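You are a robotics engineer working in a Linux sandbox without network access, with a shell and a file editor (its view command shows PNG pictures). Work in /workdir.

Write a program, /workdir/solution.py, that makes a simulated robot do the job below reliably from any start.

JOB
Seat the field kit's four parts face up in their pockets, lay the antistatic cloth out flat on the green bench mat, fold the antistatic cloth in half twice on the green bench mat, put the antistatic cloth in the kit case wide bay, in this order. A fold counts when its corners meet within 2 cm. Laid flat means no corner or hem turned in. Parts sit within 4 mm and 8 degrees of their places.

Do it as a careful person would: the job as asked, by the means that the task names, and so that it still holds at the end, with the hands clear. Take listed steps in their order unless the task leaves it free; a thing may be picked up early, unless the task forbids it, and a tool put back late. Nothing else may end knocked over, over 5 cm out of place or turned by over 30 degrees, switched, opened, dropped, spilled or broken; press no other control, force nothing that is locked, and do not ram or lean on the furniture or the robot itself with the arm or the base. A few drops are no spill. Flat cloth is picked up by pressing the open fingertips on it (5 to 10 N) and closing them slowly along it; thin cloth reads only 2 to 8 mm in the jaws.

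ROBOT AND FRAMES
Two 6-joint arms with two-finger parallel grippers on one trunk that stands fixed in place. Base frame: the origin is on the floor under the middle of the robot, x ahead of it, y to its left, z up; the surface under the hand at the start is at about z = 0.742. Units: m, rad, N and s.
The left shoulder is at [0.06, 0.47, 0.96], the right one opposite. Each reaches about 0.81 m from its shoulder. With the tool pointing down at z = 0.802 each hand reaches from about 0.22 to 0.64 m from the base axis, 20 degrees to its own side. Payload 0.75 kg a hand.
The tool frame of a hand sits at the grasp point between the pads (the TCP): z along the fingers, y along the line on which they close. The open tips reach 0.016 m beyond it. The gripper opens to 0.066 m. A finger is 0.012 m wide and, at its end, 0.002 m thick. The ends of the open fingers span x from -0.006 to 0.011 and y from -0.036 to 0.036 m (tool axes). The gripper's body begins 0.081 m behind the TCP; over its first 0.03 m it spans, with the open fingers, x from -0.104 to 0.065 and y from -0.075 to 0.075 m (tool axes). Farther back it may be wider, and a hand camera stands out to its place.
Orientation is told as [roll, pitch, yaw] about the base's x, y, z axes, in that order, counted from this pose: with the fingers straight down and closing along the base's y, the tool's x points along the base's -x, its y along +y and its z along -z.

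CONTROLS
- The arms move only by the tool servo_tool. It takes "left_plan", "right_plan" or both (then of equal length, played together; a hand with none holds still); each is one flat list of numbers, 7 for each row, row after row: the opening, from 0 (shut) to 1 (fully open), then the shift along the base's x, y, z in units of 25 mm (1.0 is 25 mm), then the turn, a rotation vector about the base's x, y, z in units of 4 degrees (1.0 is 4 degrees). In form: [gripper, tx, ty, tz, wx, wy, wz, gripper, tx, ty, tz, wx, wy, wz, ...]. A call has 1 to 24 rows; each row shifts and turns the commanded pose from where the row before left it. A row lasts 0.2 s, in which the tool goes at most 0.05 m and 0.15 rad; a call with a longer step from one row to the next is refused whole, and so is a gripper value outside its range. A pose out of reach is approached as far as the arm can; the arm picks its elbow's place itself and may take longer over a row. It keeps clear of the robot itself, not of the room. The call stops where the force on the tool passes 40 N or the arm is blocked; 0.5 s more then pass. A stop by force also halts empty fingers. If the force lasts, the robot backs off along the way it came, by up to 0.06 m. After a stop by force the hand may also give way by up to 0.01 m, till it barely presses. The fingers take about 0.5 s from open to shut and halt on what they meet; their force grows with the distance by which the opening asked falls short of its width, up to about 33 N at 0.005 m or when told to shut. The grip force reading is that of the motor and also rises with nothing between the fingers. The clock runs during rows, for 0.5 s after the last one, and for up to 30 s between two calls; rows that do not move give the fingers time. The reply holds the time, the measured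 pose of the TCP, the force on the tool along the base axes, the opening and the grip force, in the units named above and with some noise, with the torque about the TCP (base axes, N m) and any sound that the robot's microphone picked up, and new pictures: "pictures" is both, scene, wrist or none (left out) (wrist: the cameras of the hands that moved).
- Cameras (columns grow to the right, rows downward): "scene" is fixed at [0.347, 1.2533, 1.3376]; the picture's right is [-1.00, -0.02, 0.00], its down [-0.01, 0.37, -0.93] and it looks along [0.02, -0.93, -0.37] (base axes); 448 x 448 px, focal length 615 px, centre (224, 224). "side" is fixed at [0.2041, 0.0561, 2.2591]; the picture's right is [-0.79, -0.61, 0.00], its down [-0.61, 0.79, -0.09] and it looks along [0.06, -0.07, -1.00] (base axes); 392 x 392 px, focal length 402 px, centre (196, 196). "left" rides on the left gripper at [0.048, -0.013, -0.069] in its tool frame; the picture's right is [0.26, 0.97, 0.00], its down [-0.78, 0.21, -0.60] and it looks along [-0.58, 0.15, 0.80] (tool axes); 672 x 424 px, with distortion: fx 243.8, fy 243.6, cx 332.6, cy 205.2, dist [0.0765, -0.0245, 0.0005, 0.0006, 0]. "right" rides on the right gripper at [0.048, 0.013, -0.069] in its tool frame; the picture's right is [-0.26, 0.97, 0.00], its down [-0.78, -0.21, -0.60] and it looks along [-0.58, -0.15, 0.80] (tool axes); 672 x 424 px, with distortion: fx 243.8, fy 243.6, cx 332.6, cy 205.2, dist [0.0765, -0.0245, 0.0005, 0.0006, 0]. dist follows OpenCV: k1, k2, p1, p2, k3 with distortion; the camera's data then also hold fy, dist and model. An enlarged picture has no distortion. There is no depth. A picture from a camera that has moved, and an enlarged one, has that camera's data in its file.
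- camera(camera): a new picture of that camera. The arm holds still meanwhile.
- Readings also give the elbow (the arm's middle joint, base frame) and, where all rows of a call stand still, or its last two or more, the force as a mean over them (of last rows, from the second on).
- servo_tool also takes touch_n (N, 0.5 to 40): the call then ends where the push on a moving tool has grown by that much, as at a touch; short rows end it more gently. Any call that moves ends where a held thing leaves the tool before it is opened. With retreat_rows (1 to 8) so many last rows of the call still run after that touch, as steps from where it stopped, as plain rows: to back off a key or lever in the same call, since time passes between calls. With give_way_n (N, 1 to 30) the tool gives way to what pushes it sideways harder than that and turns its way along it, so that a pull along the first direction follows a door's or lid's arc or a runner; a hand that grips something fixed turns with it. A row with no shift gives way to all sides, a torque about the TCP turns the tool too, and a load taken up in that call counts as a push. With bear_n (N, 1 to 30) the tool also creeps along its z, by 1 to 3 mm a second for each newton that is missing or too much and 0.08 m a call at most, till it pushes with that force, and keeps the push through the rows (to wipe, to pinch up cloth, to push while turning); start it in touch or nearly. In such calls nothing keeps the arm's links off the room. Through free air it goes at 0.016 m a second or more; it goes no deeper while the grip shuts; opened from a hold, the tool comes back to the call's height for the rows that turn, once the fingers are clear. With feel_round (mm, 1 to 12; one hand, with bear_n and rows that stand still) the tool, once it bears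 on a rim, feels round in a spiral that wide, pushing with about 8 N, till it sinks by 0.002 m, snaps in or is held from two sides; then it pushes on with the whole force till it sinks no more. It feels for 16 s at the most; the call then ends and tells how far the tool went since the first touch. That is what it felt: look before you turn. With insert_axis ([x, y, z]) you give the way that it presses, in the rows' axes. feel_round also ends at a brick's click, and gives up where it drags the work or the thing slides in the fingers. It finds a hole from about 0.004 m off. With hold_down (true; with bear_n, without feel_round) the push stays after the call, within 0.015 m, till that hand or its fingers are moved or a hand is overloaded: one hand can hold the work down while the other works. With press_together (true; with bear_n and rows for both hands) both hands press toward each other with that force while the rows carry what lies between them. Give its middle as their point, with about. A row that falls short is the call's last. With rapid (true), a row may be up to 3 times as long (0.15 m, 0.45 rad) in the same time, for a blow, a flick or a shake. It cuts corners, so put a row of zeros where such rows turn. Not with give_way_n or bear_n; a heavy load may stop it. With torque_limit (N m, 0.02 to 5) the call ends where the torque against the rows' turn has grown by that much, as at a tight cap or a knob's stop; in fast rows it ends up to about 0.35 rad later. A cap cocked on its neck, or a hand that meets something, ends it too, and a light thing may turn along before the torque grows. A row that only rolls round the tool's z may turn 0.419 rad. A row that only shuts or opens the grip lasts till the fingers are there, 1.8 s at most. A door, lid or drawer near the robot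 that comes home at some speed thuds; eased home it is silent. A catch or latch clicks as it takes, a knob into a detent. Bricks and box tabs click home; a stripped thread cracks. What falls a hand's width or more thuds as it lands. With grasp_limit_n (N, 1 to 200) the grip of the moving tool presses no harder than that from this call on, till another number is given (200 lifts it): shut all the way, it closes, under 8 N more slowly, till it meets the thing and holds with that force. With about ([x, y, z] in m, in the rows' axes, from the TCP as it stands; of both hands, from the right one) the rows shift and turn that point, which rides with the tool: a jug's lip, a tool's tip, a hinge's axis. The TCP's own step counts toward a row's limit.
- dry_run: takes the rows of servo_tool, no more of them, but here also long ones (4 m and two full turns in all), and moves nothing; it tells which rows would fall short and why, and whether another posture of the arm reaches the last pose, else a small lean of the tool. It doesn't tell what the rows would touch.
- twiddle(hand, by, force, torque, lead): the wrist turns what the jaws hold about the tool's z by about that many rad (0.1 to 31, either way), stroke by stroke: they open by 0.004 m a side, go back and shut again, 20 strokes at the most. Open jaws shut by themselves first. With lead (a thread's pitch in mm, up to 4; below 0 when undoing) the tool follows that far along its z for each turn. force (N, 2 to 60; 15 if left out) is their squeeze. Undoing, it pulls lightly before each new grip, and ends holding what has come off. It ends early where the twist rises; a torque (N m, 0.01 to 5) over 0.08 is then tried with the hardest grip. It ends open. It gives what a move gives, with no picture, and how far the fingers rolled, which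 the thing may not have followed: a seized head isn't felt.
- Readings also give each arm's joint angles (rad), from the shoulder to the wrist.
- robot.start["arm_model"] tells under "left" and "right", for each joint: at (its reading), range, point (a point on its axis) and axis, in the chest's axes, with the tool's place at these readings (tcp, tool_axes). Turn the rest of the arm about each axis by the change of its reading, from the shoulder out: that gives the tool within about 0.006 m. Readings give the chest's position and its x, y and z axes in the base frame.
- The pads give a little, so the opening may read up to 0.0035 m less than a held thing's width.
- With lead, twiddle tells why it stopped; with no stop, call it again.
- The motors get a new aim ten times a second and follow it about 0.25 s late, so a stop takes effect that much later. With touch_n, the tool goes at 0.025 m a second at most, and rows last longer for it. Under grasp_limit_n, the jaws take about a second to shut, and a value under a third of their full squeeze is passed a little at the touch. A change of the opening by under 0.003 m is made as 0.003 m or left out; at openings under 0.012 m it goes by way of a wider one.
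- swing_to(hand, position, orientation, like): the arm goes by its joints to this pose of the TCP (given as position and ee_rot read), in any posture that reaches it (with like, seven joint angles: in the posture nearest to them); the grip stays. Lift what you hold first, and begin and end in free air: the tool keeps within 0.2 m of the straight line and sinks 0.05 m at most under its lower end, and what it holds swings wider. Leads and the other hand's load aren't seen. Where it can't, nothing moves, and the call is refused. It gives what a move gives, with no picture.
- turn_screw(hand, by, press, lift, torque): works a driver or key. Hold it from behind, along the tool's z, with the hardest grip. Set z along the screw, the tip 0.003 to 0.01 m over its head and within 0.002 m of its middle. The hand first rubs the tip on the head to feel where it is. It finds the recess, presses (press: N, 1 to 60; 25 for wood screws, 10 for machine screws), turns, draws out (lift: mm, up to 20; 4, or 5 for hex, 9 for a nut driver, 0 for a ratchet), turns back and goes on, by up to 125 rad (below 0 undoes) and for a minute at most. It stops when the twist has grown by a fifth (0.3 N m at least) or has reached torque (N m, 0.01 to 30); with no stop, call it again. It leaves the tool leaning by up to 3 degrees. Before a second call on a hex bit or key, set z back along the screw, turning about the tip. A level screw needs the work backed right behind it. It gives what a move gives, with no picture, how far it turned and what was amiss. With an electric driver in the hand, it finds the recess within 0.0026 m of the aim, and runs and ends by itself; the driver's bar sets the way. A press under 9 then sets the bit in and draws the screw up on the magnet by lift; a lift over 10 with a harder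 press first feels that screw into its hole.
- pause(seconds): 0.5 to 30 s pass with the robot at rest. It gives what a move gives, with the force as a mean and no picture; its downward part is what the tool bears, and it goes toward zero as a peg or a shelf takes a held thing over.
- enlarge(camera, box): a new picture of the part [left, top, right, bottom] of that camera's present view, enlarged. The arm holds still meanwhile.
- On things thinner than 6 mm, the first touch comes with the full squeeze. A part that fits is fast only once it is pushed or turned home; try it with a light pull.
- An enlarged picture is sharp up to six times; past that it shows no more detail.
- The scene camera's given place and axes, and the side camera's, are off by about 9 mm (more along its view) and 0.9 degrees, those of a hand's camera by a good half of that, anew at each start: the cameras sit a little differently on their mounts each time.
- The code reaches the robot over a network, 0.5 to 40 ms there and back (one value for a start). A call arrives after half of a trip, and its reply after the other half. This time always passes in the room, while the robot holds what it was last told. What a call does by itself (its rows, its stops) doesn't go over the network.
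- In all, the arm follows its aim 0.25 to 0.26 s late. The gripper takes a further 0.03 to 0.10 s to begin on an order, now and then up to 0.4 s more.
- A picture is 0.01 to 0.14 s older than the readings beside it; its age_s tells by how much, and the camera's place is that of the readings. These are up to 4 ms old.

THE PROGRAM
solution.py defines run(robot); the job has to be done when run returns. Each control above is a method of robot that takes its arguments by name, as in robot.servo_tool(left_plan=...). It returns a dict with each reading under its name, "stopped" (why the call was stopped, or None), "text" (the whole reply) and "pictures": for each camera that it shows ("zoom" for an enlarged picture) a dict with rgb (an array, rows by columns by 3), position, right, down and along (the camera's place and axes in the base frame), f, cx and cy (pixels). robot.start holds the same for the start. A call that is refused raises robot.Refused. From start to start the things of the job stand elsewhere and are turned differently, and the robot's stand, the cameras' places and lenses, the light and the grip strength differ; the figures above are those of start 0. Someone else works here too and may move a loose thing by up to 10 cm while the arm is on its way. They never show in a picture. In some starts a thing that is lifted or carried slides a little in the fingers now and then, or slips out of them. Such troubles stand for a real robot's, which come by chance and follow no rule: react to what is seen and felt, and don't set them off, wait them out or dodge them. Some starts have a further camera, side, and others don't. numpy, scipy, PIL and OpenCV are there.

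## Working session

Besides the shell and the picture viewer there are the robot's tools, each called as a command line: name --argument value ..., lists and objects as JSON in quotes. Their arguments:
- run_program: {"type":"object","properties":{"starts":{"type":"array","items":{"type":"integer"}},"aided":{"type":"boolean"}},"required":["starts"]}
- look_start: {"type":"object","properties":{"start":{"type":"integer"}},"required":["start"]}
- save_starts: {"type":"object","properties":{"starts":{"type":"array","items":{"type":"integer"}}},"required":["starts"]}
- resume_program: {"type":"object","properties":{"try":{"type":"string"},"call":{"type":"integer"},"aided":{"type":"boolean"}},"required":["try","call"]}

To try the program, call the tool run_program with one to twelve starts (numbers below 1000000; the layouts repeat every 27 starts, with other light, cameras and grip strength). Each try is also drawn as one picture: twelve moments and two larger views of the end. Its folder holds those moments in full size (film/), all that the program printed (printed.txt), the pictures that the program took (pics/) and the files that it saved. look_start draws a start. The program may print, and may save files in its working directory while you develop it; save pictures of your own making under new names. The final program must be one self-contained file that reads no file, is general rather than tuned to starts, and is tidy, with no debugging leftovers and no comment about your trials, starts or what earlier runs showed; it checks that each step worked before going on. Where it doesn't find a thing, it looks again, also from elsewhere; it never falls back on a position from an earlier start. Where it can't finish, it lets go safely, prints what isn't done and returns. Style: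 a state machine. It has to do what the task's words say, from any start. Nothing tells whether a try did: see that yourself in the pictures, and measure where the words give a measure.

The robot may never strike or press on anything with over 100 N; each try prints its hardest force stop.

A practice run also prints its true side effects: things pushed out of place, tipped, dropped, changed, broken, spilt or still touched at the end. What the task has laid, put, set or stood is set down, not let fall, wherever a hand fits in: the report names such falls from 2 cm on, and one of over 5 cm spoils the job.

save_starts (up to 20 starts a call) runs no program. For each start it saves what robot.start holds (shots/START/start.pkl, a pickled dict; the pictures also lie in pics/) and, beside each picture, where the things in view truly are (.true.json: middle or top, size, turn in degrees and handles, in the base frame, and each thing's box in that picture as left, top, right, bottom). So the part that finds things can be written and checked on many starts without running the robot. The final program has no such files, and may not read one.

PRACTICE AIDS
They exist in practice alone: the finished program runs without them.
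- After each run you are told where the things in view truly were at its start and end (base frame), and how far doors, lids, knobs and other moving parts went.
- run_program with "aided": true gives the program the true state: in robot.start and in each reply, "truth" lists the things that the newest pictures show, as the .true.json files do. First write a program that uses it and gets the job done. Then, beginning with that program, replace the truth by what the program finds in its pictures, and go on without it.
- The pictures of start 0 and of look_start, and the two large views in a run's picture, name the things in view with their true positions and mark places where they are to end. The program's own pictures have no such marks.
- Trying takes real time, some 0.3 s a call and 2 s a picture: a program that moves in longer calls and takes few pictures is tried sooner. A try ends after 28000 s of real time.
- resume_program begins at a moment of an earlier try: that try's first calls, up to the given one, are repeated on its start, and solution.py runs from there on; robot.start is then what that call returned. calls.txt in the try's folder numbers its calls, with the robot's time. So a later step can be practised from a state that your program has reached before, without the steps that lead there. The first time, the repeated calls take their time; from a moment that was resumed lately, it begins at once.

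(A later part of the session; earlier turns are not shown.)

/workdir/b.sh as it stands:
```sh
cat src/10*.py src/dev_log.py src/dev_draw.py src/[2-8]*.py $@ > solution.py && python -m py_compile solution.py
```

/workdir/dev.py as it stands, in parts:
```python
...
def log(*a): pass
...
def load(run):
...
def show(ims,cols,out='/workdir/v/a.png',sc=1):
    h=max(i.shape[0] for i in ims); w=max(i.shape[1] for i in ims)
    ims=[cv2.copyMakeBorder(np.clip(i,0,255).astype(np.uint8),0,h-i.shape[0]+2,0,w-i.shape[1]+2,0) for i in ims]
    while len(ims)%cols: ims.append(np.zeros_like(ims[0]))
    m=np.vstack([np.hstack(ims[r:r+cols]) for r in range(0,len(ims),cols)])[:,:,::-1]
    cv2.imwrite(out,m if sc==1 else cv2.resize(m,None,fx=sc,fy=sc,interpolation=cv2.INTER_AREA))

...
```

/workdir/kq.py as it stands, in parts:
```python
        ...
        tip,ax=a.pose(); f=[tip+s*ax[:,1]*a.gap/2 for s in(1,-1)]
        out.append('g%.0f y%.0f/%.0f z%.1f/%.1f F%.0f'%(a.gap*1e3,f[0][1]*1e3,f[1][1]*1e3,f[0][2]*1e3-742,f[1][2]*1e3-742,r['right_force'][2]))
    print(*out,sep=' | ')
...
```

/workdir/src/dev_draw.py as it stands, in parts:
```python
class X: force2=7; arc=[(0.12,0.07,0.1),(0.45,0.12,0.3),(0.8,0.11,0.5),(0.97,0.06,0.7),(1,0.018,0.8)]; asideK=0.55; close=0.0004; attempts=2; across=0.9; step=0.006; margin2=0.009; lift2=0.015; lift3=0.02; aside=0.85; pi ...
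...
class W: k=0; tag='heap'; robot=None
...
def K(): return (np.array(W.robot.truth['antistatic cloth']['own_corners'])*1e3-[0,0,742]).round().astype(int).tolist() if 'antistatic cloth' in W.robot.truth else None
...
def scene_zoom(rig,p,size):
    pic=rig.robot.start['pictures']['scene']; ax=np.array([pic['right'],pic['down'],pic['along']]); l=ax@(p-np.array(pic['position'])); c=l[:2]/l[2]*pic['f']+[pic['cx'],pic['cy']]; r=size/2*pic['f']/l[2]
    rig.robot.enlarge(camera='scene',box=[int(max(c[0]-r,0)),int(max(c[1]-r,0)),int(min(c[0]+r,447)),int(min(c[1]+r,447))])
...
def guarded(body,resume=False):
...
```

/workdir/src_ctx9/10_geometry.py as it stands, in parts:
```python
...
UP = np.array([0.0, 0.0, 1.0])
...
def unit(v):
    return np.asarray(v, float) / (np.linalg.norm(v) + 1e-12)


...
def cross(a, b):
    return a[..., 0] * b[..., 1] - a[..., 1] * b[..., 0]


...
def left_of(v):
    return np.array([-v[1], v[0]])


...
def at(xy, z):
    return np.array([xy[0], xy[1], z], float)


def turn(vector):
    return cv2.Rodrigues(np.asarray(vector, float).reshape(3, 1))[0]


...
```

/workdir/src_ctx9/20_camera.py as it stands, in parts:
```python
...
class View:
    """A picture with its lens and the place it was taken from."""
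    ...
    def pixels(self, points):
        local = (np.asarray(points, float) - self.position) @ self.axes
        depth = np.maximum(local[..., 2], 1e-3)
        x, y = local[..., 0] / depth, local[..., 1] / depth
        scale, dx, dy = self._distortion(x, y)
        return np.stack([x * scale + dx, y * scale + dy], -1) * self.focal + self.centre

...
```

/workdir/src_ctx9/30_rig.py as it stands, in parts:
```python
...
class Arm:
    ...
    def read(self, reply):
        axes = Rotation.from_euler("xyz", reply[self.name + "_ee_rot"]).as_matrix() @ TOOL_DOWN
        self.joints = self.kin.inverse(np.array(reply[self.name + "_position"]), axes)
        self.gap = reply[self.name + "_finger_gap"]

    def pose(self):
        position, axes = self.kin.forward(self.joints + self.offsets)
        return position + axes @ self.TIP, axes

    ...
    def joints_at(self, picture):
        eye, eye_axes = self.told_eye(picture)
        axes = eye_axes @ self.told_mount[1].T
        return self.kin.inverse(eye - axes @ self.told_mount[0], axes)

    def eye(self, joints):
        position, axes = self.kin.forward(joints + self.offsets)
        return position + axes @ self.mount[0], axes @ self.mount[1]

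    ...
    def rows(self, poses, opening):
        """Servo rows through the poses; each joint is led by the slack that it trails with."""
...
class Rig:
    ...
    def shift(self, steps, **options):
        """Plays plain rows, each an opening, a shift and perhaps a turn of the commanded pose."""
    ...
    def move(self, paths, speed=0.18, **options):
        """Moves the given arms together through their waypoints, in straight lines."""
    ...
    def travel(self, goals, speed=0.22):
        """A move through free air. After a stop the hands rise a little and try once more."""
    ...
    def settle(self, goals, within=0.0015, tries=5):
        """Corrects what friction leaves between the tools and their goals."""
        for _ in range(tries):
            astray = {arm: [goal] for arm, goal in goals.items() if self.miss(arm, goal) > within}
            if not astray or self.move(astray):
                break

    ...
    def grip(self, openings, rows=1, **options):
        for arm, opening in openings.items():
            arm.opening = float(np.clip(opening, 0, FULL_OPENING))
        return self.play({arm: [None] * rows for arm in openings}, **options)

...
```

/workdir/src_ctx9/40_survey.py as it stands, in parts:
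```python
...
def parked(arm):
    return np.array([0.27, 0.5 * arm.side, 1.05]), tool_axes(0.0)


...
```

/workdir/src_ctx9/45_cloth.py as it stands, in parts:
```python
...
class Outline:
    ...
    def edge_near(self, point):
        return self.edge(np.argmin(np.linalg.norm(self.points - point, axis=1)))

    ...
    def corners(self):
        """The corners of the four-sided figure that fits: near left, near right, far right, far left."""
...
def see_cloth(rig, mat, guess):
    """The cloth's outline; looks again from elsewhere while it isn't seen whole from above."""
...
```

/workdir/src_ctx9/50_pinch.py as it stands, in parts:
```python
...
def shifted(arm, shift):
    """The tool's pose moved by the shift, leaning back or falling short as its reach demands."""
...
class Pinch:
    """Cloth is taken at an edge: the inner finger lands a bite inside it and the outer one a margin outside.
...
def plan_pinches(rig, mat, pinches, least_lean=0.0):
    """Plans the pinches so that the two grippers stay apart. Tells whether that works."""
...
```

View /workdir/v/a.png

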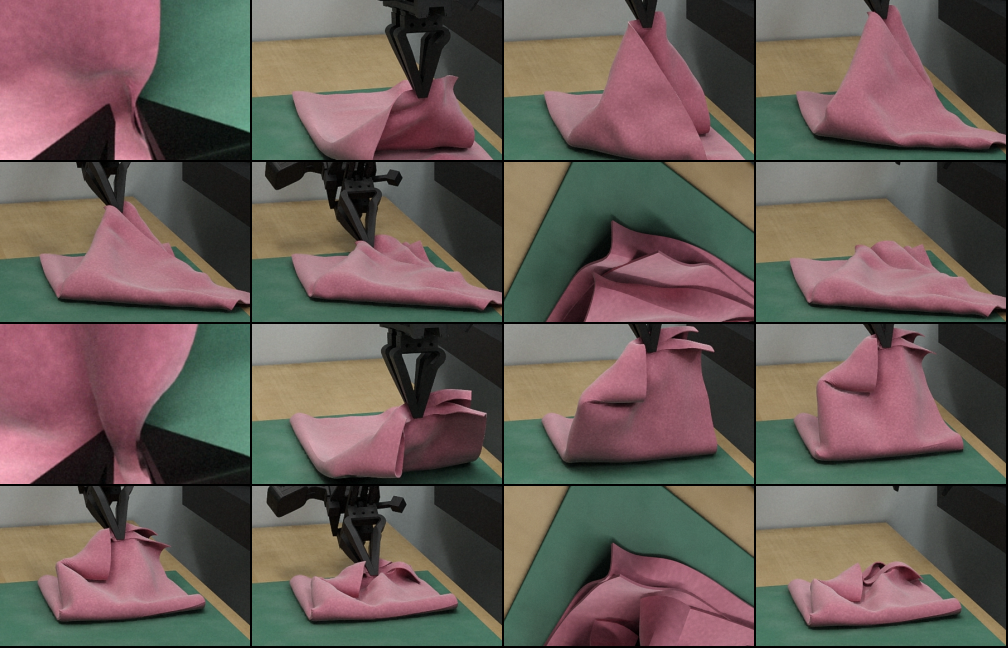

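```bash
cd /workdir && cat > n1m.py <<'E'
def roll_about_inner(rig,arm,p,angle,count,force,**kw):
    tip,axes=arm.pose(); way=at(p.closing,0); y=axes[:,1]*np.sign(axes[:,1]@way); lever=-axes@arm.TIP-y*arm.gap/2
    spin=np.cross(UP,way)*angle/count; rows=[]
    for _ in range(count):
        new=turn(spin)@lever; rows.append((arm.opening,new-lever,spin)); lever=new
    return rig.shift({arm:rows},bear_n=force,**kw)
def tips(arm,p):
    tip,ax=arm.pose(); y=ax[:,1]*np.sign(ax[:2,1]@p.closing); return ' '.join('%.1f/%.1f'%((q[:2]-p.edge)@p.closing*1e3,(q[2]-W.mat.level)*1e3) for q in (tip-y*arm.gap/2,tip+y*arm.gap/2))
def body(rig,mat):
    L,R=rig.arms; arm=R; X.maxroll=0.3
    sh=see_cloth(rig,mat,mat.centre+[-0.1,0]); rig.travel({L:parked(L)})
    nl,nr,fr,fl=sh.corners(); inward=unit(nr-nl); along=left_of(inward)
    for bite,c in ((0.032,0.005),(0.032,0.008),(0.022,0.005),(0.022,0.008),(0.044,0.008)):
        edge=sh.edge_near(nl+0.07*along)[0]; p=Pinch(edge,inward,bite,0.004); plan_pinches(rig,mat,{arm:p}); arm.opening,arm.yaw=p.opening,p.yaw
        ab=lambda h:{arm:(p.pose[0]+h*UP,p.pose[1])}
        rig.travel(ab(0.02)); rig.settle(ab(0.018),0.002,2); rig.move({arm:[ab(0)[arm]]},0.06); rig.settle(ab(0),0.0015,4)
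        rig.grip({arm:arm.opening},7,bear_n=5,pictures='wrist'); a=tips(arm,p)
        rig.shift({arm:[(arm.opening,at(inward,0)*0.003)]*2},bear_n=5)
        rig.shift({arm:[(arm.opening-1.5*c,np.zeros(3))]},pictures='wrist'); b=tips(arm,p)
        roll_about_inner(rig,arm,p,0.3,4,4,pictures='wrist'); c1=tips(arm,p)
        roll_about_inner(rig,arm,p,0.3,4,4,pictures='wrist'); log('N',bite,c,a,'|',b,'|',c1,'|',tips(arm,p),K()[:2])
        scene_zoom(rig,at(edge,mat.level+0.01),0.11)
        arm.opening=0.05; rig.move({arm:[shifted(arm,0.03*UP)]},0.06)
run=guarded(body,True)
E
cat > nq.py <<'E'
from dev import *
ims=[]
for run in sys.argv[2:]:
    L,rig,V,ex=load(run); a=rig.right
    for i,(n,kw,r) in enumerate(L):
        if n=='servo_tool' and 'right' in r['pictures']:
            p=r['pictures']['right']; a.read(r); v=View(p,*a.eye(a.joints_at(p))); q=v.pixels(a.pose()[0]).astype(int)
            ims.append(v.rgb[max(q[1]-85,0):q[1]+50,q[0]-95:q[0]+100]*1.4)
        if n=='enlarge': ims.append(cv2.resize(np.float32(r['pictures']['zoom']['rgb'][70:-70]),(195,135),interpolation=cv2.INTER_AREA)*1.2)
show(ims,int(sys.argv[1]))
E
sh b.sh res.py n1m.py
```

```text
(no output)
```

resume_program --try "030_start4" --call 178 --aided true

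```text
start 4: the program ran to its end; ended at 285 s after 75 calls; force stops 0; side effects: none; picture: runs/061_start4/film.png
truly, at the start (base frame, m): strap tester middle [0.316, 0.225, 0.757], turned 111.0 degrees; earthing block middle [0.443, 0.462, 0.759], turned -124.0 degrees; fuse pack middle [0.331, 0.481, 0.757], turned 179.0 degrees; cord reel middle [0.303, 0.305, 0.756], turned 123.0 degrees; antistatic cloth middle [0.511, -0.452, 0.757], its own corners [[0.38, -0.437, 0.741], [0.513, -0.388, 0.741], [0.569, -0.545, 0.741], [0.492, -0.563, 0.741]], 27% lying open; green bench mat top [0.5, -0.09, 0.742], turned -90.0 degrees; kit case wide bay top [0.565, 0.272, 0.744], turned -90.0 degrees; kit case middle [0.528, 0.272, 0.753], turned -180.0 degrees
truly, at the end (base frame, m): strap tester middle [0.316, 0.225, 0.757], turned 111.0 degrees; earthing block middle [0.443, 0.462, 0.759], turned -124.0 degrees; fuse pack middle [0.331, 0.481, 0.757], turned 179.0 degrees; cord reel middle [0.303, 0.305, 0.756], turned 123.0 degrees; antistatic cloth middle [0.381, -0.109, 0.745], its own corners [[0.288, 0.06, 0.743], [0.337, 0.035, 0.744], [0.291, -0.263, 0.759], [0.3, -0.283, 0.746]], 51% lying open; green bench mat top [0.5, -0.09, 0.742], turned -90.0 degrees; kit case wide bay top [0.565, 0.272, 0.744], turned -90.0 degrees; kit case middle [0.528, 0.272, 0.753], turned -180.0 degrees; red tape gun middle [0.484, 0.595, 0.769], turned 8.0 degrees
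284.9
```

```bash
cd /workdir; grep -E " N |STOP|rror" runs/061_start4/log.txt | cut -c1-170; python nq.py 5 061_start4
```

```text
23 t230 N 0.032 0.005 -6.4/-1.6 30.0/0.1 | 0.2/-0.7 28.4/0.4 | -1.0/7.6 26.6/0.4 | 0.1/15.6 23.7/0.7 [[288, 60, 1], [316, 67, 7]]
38 t245 N 0.032 0.008 -6.8/-1.0 29.1/0.5 | 0.2/-0.5 24.3/0.2 | -1.2/6.9 22.1/0.6 | -0.5/13.6 19.2/0.8 [[288, 60, 1], [325, 68, 17]]
46 t255 STOP stopped in row 1 (right hand): the held thing left the tool; the commanded pose is now the measured one
48 t258 N 0.022 0.005 -3.0/-1.1 23.1/0.8 | 2.1/-0.1 20.4/1.0 | -3.8/5.4 14.1/0.9 | -6.1/10.8 8.5/1.5 [[288, 60, 1], [337, 74, 11]]
63 t273 N 0.022 0.008 -10.5/-0.4 15.3/0.8 | 0.0/0.4 12.2/1.0 | -4.0/5.2 10.8/1.3 | -4.8/9.2 7.6/1.4 [[288, 60, 1], [341, 69, 1]]
73 t284 N 0.044 0.008 -5.5/-1.4 41.8/0.3 | 3.5/-0.8 39.5/0.2 | 4.0/10.2 38.4/0.7 | 5.2/20.0 34.6/1.0 [[288, 60, 1], [340, 45, 3]]
```

```bash
cd /workdir; ls; wc -l src/*; cat b.sh
```

```text
__pycache__
b.sh
cal.pkl
cal1.py
cal2.py
cat_im.py
chk.py
cl.py
col.py
dev.py
e1.py
e10m.py
e11m.py
e2.py
e3.py
e4.py
e4m.py
e5.py
e5m.py
e6.py
e6m.py
e7m.py
e8.py
e8m.py
e9.py
e9m.py
f0.py
f1m.py
f2.py
f2m.py
f3m.py
fing.py
fl.py
g1m.py
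g2m.py
g3m.py
g4m.py
g5m.py
geo.py
h1m.py
h2m.py
hys.py
j1m.py
j2m.py
k1m.py
kq.py
ks.py
l1m.py
lg.sh
lib0.py
m1m.py
mkres.py
mm.py
mont.py
n1m.py
nq.py
oor.py
p1m.py
p2m.py
p3m.py
pics
pk.py
pm.py
res.py
rs.sh
runs
seq.py
shots
solution.py
src
src_ctx7
src_ctx8
src_ctx9
start0
sz.py
t.py
t2.py
tab.py
tr.py
v
var.py
  124 src/10_geometry.py
  165 src/20_camera.py
  210 src/30_rig.py
  132 src/40_survey.py
  191 src/42_kit.py
  216 src/43_seat.py
  134 src/45_cloth.py
  248 src/50_pinch.py
  168 src/60_flatten.py
  203 src/70_fold.py
  120 src/80_job.py
   55 src/dev_draw.py
   23 src/dev_log.py
 1989 total
cat src/10*.py src/dev_log.py src/dev_draw.py src/[2-8]*.py $@ > solution.py && python -m py_compile solution.py
```

View /workdir/v/a.png

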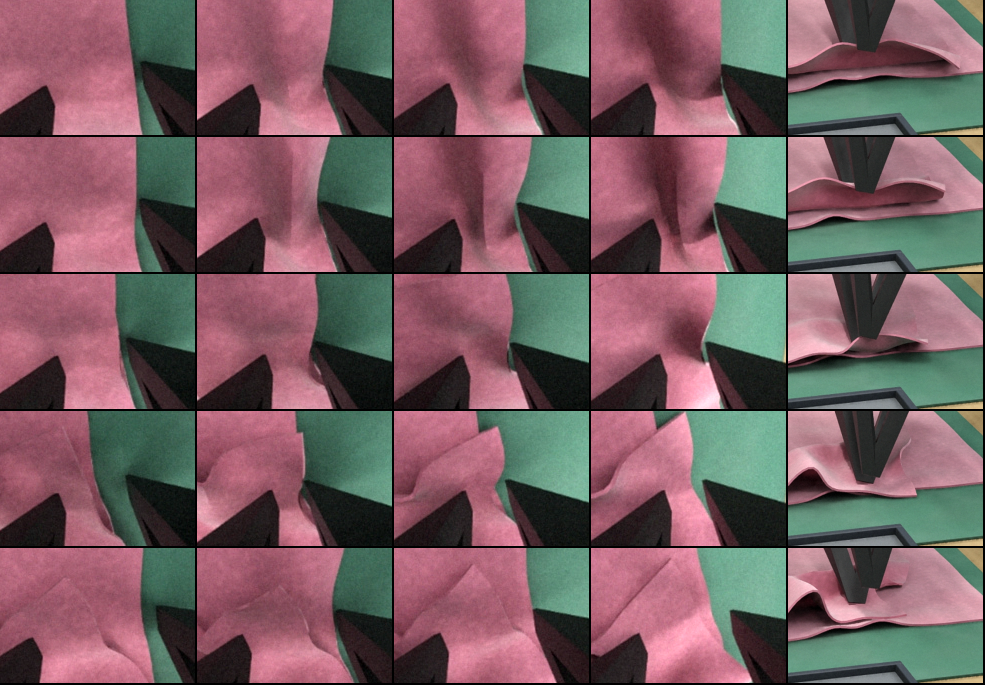

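```bash
cd /workdir; cat src/10_geometry.py src/30_rig.py src/45_cloth.py
```

```text
import itertools
import re

import cv2
import numpy as np
from scipy.ndimage import gaussian_filter1d, map_coordinates
from scipy.optimize import least_squares
from scipy.spatial.transform import Rotation

UP = np.array([0.0, 0.0, 1.0])
TOOL_DOWN = np.diag([-1.0, 1.0, -1.0])
TIP_LENGTH = 0.016
FULL_OPENING = 0.066


class Trouble(Exception):
    """A step went wrong; the state machine decides how to go on."""


# ---------------------------------------------------------------- geometry

def unit(v):
    return np.asarray(v, float) / (np.linalg.norm(v) + 1e-12)


def wrap(angle, period=2 * np.pi):
    return (angle + period / 2) % period - period / 2


def heading(v):
    return float(np.arctan2(v[1], v[0]))


def cross(a, b):
    return a[..., 0] * b[..., 1] - a[..., 1] * b[..., 0]


def distance(a, b):
    return float(np.linalg.norm(np.asarray(a)[:2] - np.asarray(b)[:2]))


def left_of(v):
    return np.array([-v[1], v[0]])


def direction(angle):
    return np.array([np.cos(angle), np.sin(angle)])


def at(xy, z):
    return np.array([xy[0], xy[1], z], float)


def turn(vector):
    return cv2.Rodrigues(np.asarray(vector, float).reshape(3, 1))[0]


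def turn_vector(matrix):
    return Rotation.from_matrix(matrix).as_rotvec()


def about(axis, angle):
    return turn(np.eye(3)[axis] * angle)


def tool_axes(yaw, tilt=0.0):
    """Fingers down, facing along yaw, leaning forward by tilt."""
    return about(2, yaw) @ about(1, -tilt) @ TOOL_DOWN


class Frame:
    """Place and turn of a thing that lies on the bench."""

    def __init__(self, x, y, yaw):
        self.centre, self.yaw = np.array([x, y], float), float(yaw)
        self.axes = about(2, self.yaw)[:2, :2]

    def to_base(self, points):
        points = np.array(points, float)
        points[..., :2] = points[..., :2] @ self.axes.T + self.centre
        return points

    def to_local(self, points):
        points = np.array(points, float)
        points[..., :2] = (points[..., :2] - self.centre) @ self.axes
        return points

    def numbers(self):
        return np.r_[self.centre, self.yaw]


class Kinematics:
    """One arm, elbow up. Joints: azimuth, elevation, elbow bend, forearm roll, wrist bend, tool roll."""

    FLANGE = np.array([[0.0, 0.0, 1.0], [0.0, 1.0, 0.0], [-1.0, 0.0, 0.0]])
    LOWEST = np.array([-2.9, 0.18, 0.5, -1.9, 0.2, -2.97])
    HIGHEST = np.array([2.9, 2.6, 2.75, 1.9, 2.1, 2.97])

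    def __init__(self, model, chest):
        shoulder, elbow, wrist = np.array(model["point"])[[1, 3, 5]]
        self.shoulder = shoulder + chest
        self.upper = np.linalg.norm(elbow - shoulder)
        self.fore = np.linalg.norm(wrist - elbow)
        self.hand = np.linalg.norm(model["tcp"] - wrist)

    def forward(self, q):
        upper = about(2, q[0]) @ about(1, -q[1])
        fore = upper @ about(1, q[2])
        axes = fore @ about(0, q[3]) @ about(1, q[4]) @ about(0, q[5]) @ self.FLANGE
        return self.shoulder + self.upper * upper[:, 0] + self.fore * fore[:, 0] + self.hand * axes[:, 2], axes

    def inverse(self, position, axes):
        reach = position - self.hand * axes[:, 2] - self.shoulder
        cosine = (reach @ reach - self.upper ** 2 - self.fore ** 2) / (2 * self.upper * self.fore)
        bend = np.arccos(np.clip(cosine, -1, 1))
        elevation = (np.arctan2(reach[2], np.hypot(*reach[:2]))
                     + np.arctan2(self.fore * np.sin(bend), self.upper + self.fore * np.cos(bend)))
        azimuth = heading(reach)
        m = (about(2, azimuth) @ about(1, bend - elevation)).T @ axes @ self.FLANGE.T
        return np.array([azimuth, elevation, bend, np.arctan2(m[1, 0], -m[2, 0]),
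                         np.arccos(np.clip(m[0, 0], -1, 1)), np.arctan2(m[0, 1], m[0, 2])])

    def allows(self, q):
        return bool(np.all(q > self.LOWEST) and np.all(q < self.HIGHEST))


# ---------------------------------------------------------------- arms

HAND_BALLS = np.array([[0, 0, -0.02, 0.015], [0, 0, -0.06, 0.035], [0, 0, -0.11, 0.045], [0, 0.05, -0.11, 0.032],
                       [0, -0.05, -0.11, 0.032], [-0.075, 0, -0.12, 0.038], [0.046, 0, -0.095, 0.025],
                       [0, 0, -0.165, 0.045], [0, 0, -0.215, 0.045]])

FINGER_TIP = np.array([[-0.0025, 0, 0.016], [0.0074, 0, 0.016], [0.0074, 0.002, 0.016]])
FINGER_ROOT = np.array([[-0.03, 0, -0.075], [0.024, 0, -0.05], [0.026, 0.05, -0.055]])


class Arm:
    """One arm. Poses are those of the point between the fingertips, corrected by the calibration."""

    TIP = np.array([0.0025, 0.0, TIP_LENGTH])
    SLACK = np.array([0.002, 0.008, 0.005, 0.003, 0.004, 0.002])

    def __init__(self, name, start):
        self.name = name
        self.side = 1 if name == "left" else -1
        self.kin = Kinematics(start["arm_model"][name], np.array(start["chest position"]))
        self.offsets = np.zeros(6)
        self.trail = np.zeros(6)
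        self.opening = FULL_OPENING
        self.yaw = 0.0
        self.gains = np.ones(3, np.float32)
        self.fingers = None
        self.read(start)
        position, axes = self.kin.forward(self.joints)
        eye, eye_axes = self.told_eye(start["pictures"][name])
        self.told_mount = (eye - position) @ axes, axes.T @ eye_axes
        self.mount = self.told_mount

    @staticmethod
    def told_eye(picture):
        axes = np.array([picture["right"], picture["down"], picture["along"]]).T
        return np.array(picture["position"]), Rotation.from_matrix(axes).as_matrix()

    def read(self, reply):
        axes = Rotation.from_euler("xyz", reply[self.name + "_ee_rot"]).as_matrix() @ TOOL_DOWN
        self.joints = self.kin.inverse(np.array(reply[self.name + "_position"]), axes)
        self.gap = reply[self.name + "_finger_gap"]

    def pose(self):
        position, axes = self.kin.forward(self.joints + self.offsets)
        return position + axes @ self.TIP, axes

    def joints_for(self, tip, axes):
        return self.kin.inverse(tip - axes @ self.TIP, axes) - self.offsets

    def reaches(self, tip, axes):
        return self.kin.allows(self.joints_for(tip, axes))

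    def bearing(self, point):
        return heading(np.asarray(point)[:2] - self.kin.shoulder[:2])

    def leaning(self, tip, yaw, least=0.0, most=0.8):
        """The most upright pose facing along yaw that reaches the point, or None."""
        for tilt in np.arange(least, most + 0.01, 0.05):
            if self.reaches(tip, tool_axes(yaw, tilt)):
                return tip, tool_axes(yaw, tilt)
        return None

    def joints_at(self, picture):
        eye, eye_axes = self.told_eye(picture)
        axes = eye_axes @ self.told_mount[1].T
        return self.kin.inverse(eye - axes @ self.told_mount[0], axes)

    def eye(self, joints):
        position, axes = self.kin.forward(joints + self.offsets)
        return position + axes @ self.mount[0], axes @ self.mount[1]

    def view(self, picture):
        view = View(picture, *self.eye(self.joints_at(picture)))
        view.rgb = view.rgb * self.gains
        view.hidden = self.fingers if self.gap > 0.06 and self.fingers is not None else self.finger_wedges(picture)
        return view

    def finger_wedges(self, picture):
        """The parts of a picture that the fingers may cover at their present gap."""
        view = View(picture, *self.mount)
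        mask = np.zeros(view.rgb.shape[:2], np.uint8)
        for side in (1, -1):
            points = (np.linspace(FINGER_TIP, FINGER_ROOT, 12).reshape(-1, 3) + [0, self.gap / 2, 0]) * [1, side, 1]
            cv2.fillConvexPoly(mask, cv2.convexHull(view.pixels(points).round().astype(np.int32)), 1)
        return grow(mask, 3)

    def rows(self, poses, opening):
        """Servo rows through the poses; each joint is led by the slack that it trails with."""
        joints = self.joints
        position, axes = self.kin.forward(joints + self.SLACK * self.trail)
        rows = []
        for pose in poses:
            wanted = joints if pose is None else self.joints_for(*pose)
            self.trail = np.clip(self.trail + (wanted - joints) / 0.003, -1, 1)
            joints = wanted
            next_position, next_axes = self.kin.forward(joints + self.SLACK * self.trail)
            shift, spin = next_position - position, turn_vector(next_axes @ axes.T)
            shift *= min(1, 0.049 / (np.linalg.norm(shift) + 1e-9))
            spin *= min(1, 0.148 / (np.linalg.norm(spin) + 1e-9))
            position, axes = position + shift, turn(spin) @ axes
            rows += [opening / FULL_OPENING, *(shift / 0.025), *(spin / np.radians(4))]
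        return [float(value) for value in rows]


def hand_gap(one, other):
    """The room between two grippers in these poses."""
    first, second = (tip + HAND_BALLS[:, :3] @ axes.T for tip, axes in (one, other))
    return (np.linalg.norm(first[:, None] - second, axis=-1) - HAND_BALLS[:, 3] - HAND_BALLS[:, 3:]).min()


class Rig:
    """Both arms and the calls that move them."""

    ROW_TIME = 0.2
    MOST_ROWS = 24

    def __init__(self, robot):
        self.robot = robot
        self.left, self.right = Arm("left", robot.start), Arm("right", robot.start)
        self.arms = self.left, self.right

    def play(self, poses, **options):
        """Plays equally long lists of poses (None: stand still). Returns why it stopped, or None."""
        done, setbacks = 0, 0
        while done < len(next(iter(poses.values()))):
            plans = {arm.name + "_plan": arm.rows(path[done:done + self.MOST_ROWS], arm.opening)
                     for arm, path in poses.items()}
            reply = self.robot.servo_tool(**plans, **options)
            for arm in self.arms:
                arm.read(reply)
            if not reply["stopped"]:
                done += self.MOST_ROWS
                continue
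            row = re.search(r"in row (\d+)", reply["stopped"])
            setbacks += 1
            if not row or setbacks > 2 or "left the tool" not in reply["stopped"]:
                return reply["stopped"]
            done += int(row.group(1)) - 1
        return None

    def shift(self, steps, **options):
        """Plays plain rows, each an opening, a shift and perhaps a turn of the commanded pose."""
        def row(opening, shift, spin=np.zeros(3)):
            return [float(value) for value in (opening / FULL_OPENING, *(shift / 0.025), *(spin / np.radians(4)))]
        reply = self.robot.servo_tool(**options, **{arm.name + "_plan": sum((row(*step) for step in rows), [])
                                                    for arm, rows in steps.items()})
        for arm in self.arms:
            arm.read(reply)
        for arm, rows in steps.items():
            arm.opening = rows[-1][0]
        return reply["stopped"]

    def move(self, paths, speed=0.18, **options):
        """Moves the given arms together through their waypoints, in straight lines."""
        poses = {arm: [] for arm in paths}
        last = {arm: arm.pose() for arm in paths}
        for goals in zip(*paths.values()):
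            steps = {arm: (goal[0] - last[arm][0], turn_vector(goal[1] @ last[arm][1].T))
                     for arm, goal in zip(paths, goals)}
            count = max(int(np.ceil(max(np.linalg.norm(shift) / (speed * self.ROW_TIME), np.linalg.norm(spin) / 0.12, 1)))
                        for shift, spin in steps.values())
            for (arm, (shift, spin)), goal in zip(steps.items(), goals):
                tip, axes = last[arm]
                poses[arm] += [(tip + shift * s, turn(spin * s) @ axes) for s in np.arange(1, count + 1) / count]
                last[arm] = goal
        return self.play(poses, **options)

    def travel(self, goals, speed=0.22):
        """A move through free air. After a stop the hands rise a little and try once more."""
        if self.move({arm: [goal] for arm, goal in goals.items()}, speed):
            steps = {arm: 0.03 * (UP - at(direction(arm.bearing(arm.pose()[0])), 0)) for arm in goals}
            self.move({arm: [(arm.pose()[0] + step, arm.pose()[1])] for arm, step in steps.items()})
            stop = self.move({arm: [goal] for arm, goal in goals.items()}, speed / 2)
            if stop:
                raise Trouble("on the way: " + stop)

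    def settle(self, goals, within=0.0015, tries=5):
        """Corrects what friction leaves between the tools and their goals."""
        for _ in range(tries):
            astray = {arm: [goal] for arm, goal in goals.items() if self.miss(arm, goal) > within}
            if not astray or self.move(astray):
                break

    def creep(self, arm, tip, ways):
        """Goes the last millimetres only forwards along the ways, so that no joint turns back against its friction."""
        for _ in range(10):
            left = np.maximum(ways @ (tip - arm.pose()[0]), 0)
            left *= left > [X.close, X.close, 0.001]
            if not left.any() or self.shift({arm: [(arm.opening, 0.6 * left @ ways)]}):
                break
        return tip - arm.pose()[0]

    @staticmethod
    def miss(arm, goal):
        tip, axes = arm.pose()
        return max(np.linalg.norm(goal[0] - tip), 0.08 * np.linalg.norm(turn_vector(goal[1] @ axes.T)))

    def grip(self, openings, rows=1, **options):
        for arm, opening in openings.items():
            arm.opening = float(np.clip(opening, 0, FULL_OPENING))
        return self.play({arm: [None] * rows for arm in openings}, **options)

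    def picture(self, arm):
        self.grip({arm: arm.opening})
        return self.robot.camera(camera=arm.name)["pictures"][arm.name]

    def look(self, arm):
        return arm.view(self.picture(arm))


# ---------------------------------------------------------------- seeing the cloth

CLOTH_SIDE = 0.345


def cloth_mask(rgb):
    red, blue, bright = tints(rgb)
    return (red > 0.2) & (blue > -0.07) & (blue > 0.3 * red - 0.25) & (bright > 35)


def bench_mask(rgb):
    red, blue, bright = tints(rgb)
    return mat_mask(rgb) | ((abs(red - 0.13) < 0.15) & (blue < -0.1) & (bright > 60))


def chart_cloth(views, mat):
    """Where the views show cloth and where bare bench; the steepest view of a place counts most."""
    chart = Chart((mat.near - 0.1, mat.right - 0.38), (mat.far + 0.08, mat.left + 0.33), mat.level + 0.002, 0.0015)
    cloth = bench = total = 0
    shown_rgb = 0  # dev
    for view in views:
        rgb, shown = chart.draw(view)
        sight = chart.points - view.position
        weight = shrink(shown & (rgb.max(-1) > 38), 3) * (sight[..., 2] / np.linalg.norm(sight, axis=-1)) ** 12
        cloth, bench, total = cloth + weight * cloth_mask(rgb), bench + weight * bench_mask(rgb), total + weight
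        shown_rgb = shown_rgb + weight[..., None] * rgb  # dev
    charted(chart, shown_rgb / (total[..., None] + 1e-20), mat)  # dev
    return chart, grow(shrink(grow(cloth > total / 2, 2), 3), 1), bench > total / 2


class Tip:
    """A corner of an outline."""

    def __init__(self, index, point, inward, angle):
        self.index, self.point, self.inward, self.angle = index, point, inward, angle
        self.square = 1.3 < angle < 1.92


class Outline:
    """The cloth's outline on the bench, anticlockwise in even steps."""

    STEP = 0.003

    def __init__(self, points):
        points = gaussian_filter1d(points, 1.2, axis=0, mode="wrap")
        self.area = cross(points, np.roll(points, -1, 0)).sum() / 2
        points, self.area = points[::int(np.sign(self.area))], abs(self.area)
        points = np.vstack([points, points[:1]])
        way = np.r_[0, np.cumsum(np.linalg.norm(np.diff(points, axis=0), axis=1))]
        self.points = np.stack([np.interp(np.arange(0, way[-1], self.STEP), way, axis) for axis in points.T], 1)
        self.centre = self.points.mean(0)
        self.cover = self.area / CLOTH_SIDE ** 2
        self.length = np.linalg.norm(self.points[:, None] - self.points, axis=-1).max()
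        back, ahead = (np.roll(self.points, shift, 0) - self.points for shift in (13, -13))
        angles = np.arctan2(cross(ahead, back), (back * ahead).sum(1)) % (2 * np.pi)
        self.tips = []
        for i in np.argsort(angles):
            if self.tips and angles[i] > 2.5:
                break
            if all(distance(self.points[i], tip.point) > 0.03 for tip in self.tips):
                self.tips.append(Tip(i, self.points[i], unit(unit(back[i]) + unit(ahead[i])), angles[i]))

    def point(self, index):
        return self.points[index % len(self.points)]

    def holds(self, point):
        return cv2.pointPolygonTest(self.points.astype(np.float32), (float(point[0]), float(point[1])), False) > 0

    def edge(self, index):
        """The outline's point at this index and the way into the cloth from there."""
        return self.point(index + np.arange(-1, 2)).mean(0), left_of(unit(self.point(index + 6) - self.point(index - 6)))

    def edge_near(self, point):
        return self.edge(np.argmin(np.linalg.norm(self.points - point, axis=1)))

    def bow(self, first, last):
        piece = self.point(np.arange(min(first, last), max(first, last) + 1))
        return abs(cross(piece - piece[0], unit(piece[-1] - piece[0]))).max()

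    def straight_from(self, tip, sense):
        """The index where the straight edge that leaves this corner ends, and the corner there, if any."""
        steps = 8
        while steps < 135 and self.bow(tip.index, tip.index + sense * steps) < 0.005 + 0.04 * steps * self.STEP:
            steps += 1
        ahead = {(sense * (other.index - tip.index)) % len(self.points): other for other in self.tips}
        ends = [count for count in ahead if max(steps - 14, 0) < count <= steps + 2]
        if ends:
            return tip.index + sense * max(ends), ahead[max(ends)]
        return tip.index + sense * max(steps - 8, 6), None

    def corners(self):
        """The corners of the four-sided figure that fits: near left, near right, far right, far left."""
        box = cv2.boxPoints(cv2.minAreaRect(self.points.astype(np.float32))).astype(float)
        box = box[np.argsort([heading(corner - box.mean(0)) for corner in box])]
        lines = []
        for start, end in zip(box, np.roll(box, -1, 0)):
            along = (self.points - start) @ (end - start) / distance(start, end) ** 2
            side = self.points[(along > 0.1) & (along < 0.9) & (cross(unit(end - start), self.points - start) < 0.05)]
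            side = side if len(side) > 5 else np.array([start, end])
            lines.append((side.mean(0), np.linalg.svd(side - side.mean(0))[2][0]))
        found = np.array([p + u * cross(q - p, v) / cross(u, v) for (p, u), (q, v) in zip(np.roll(lines, 1, 0), lines)])
        return np.roll(found, -np.argmax(found @ [-1, 1]), 0)


def overhead(arm, target, tilt, height=1.35):
    """A pose from which the hand's camera looks down on the target."""
    bearing = arm.bearing(target)
    radius = np.clip(distance(target, arm.kin.shoulder) - 0.10, 0.2, 0.405 if arm.side < 0 else 0.355)
    return hanging_from(at(arm.kin.shoulder[:2] + radius * direction(bearing), height), tool_axes(bearing, tilt), arm)


def see_cloth(rig, mat, guess):
    """The cloth's outline; looks again from elsewhere while it isn't seen whole from above."""
    left, right = rig.arms
    left.opening = right.opening = FULL_OPENING
    rig.travel({left: overhead(left, mat.centre + [-0.05, 0.05], 0.15), right: overhead(right, guess, -0.15)})
    views = [rig.look(left)]
    if guess[1] > mat.left:
        rig.travel({left: overhead(left, guess, 0.1)})
        views.append(rig.look(left))
    for elsewhere in (mat.centre + [0, -0.35], mat.centre, mat.centre + [0.1, 0.15], None):
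        for tilt in (-0.15, 0.25):
            rig.travel({right: overhead(right, guess, tilt)})
            views.append(rig.look(right))
        chart, cloth, _ = chart_cloth(views, mat)
        patches = blobs(cloth, 3000)
        shape = Outline(chart.places(outline(patches[0]))) if patches else None
        if shape and (elsewhere is None or distance(shape.centre, guess) < 0.15):
            seen(rig, shape)  # dev
            return shape
        guess = shape.centre if shape else elsewhere
    raise Trouble("the cloth isn't to be seen")
```

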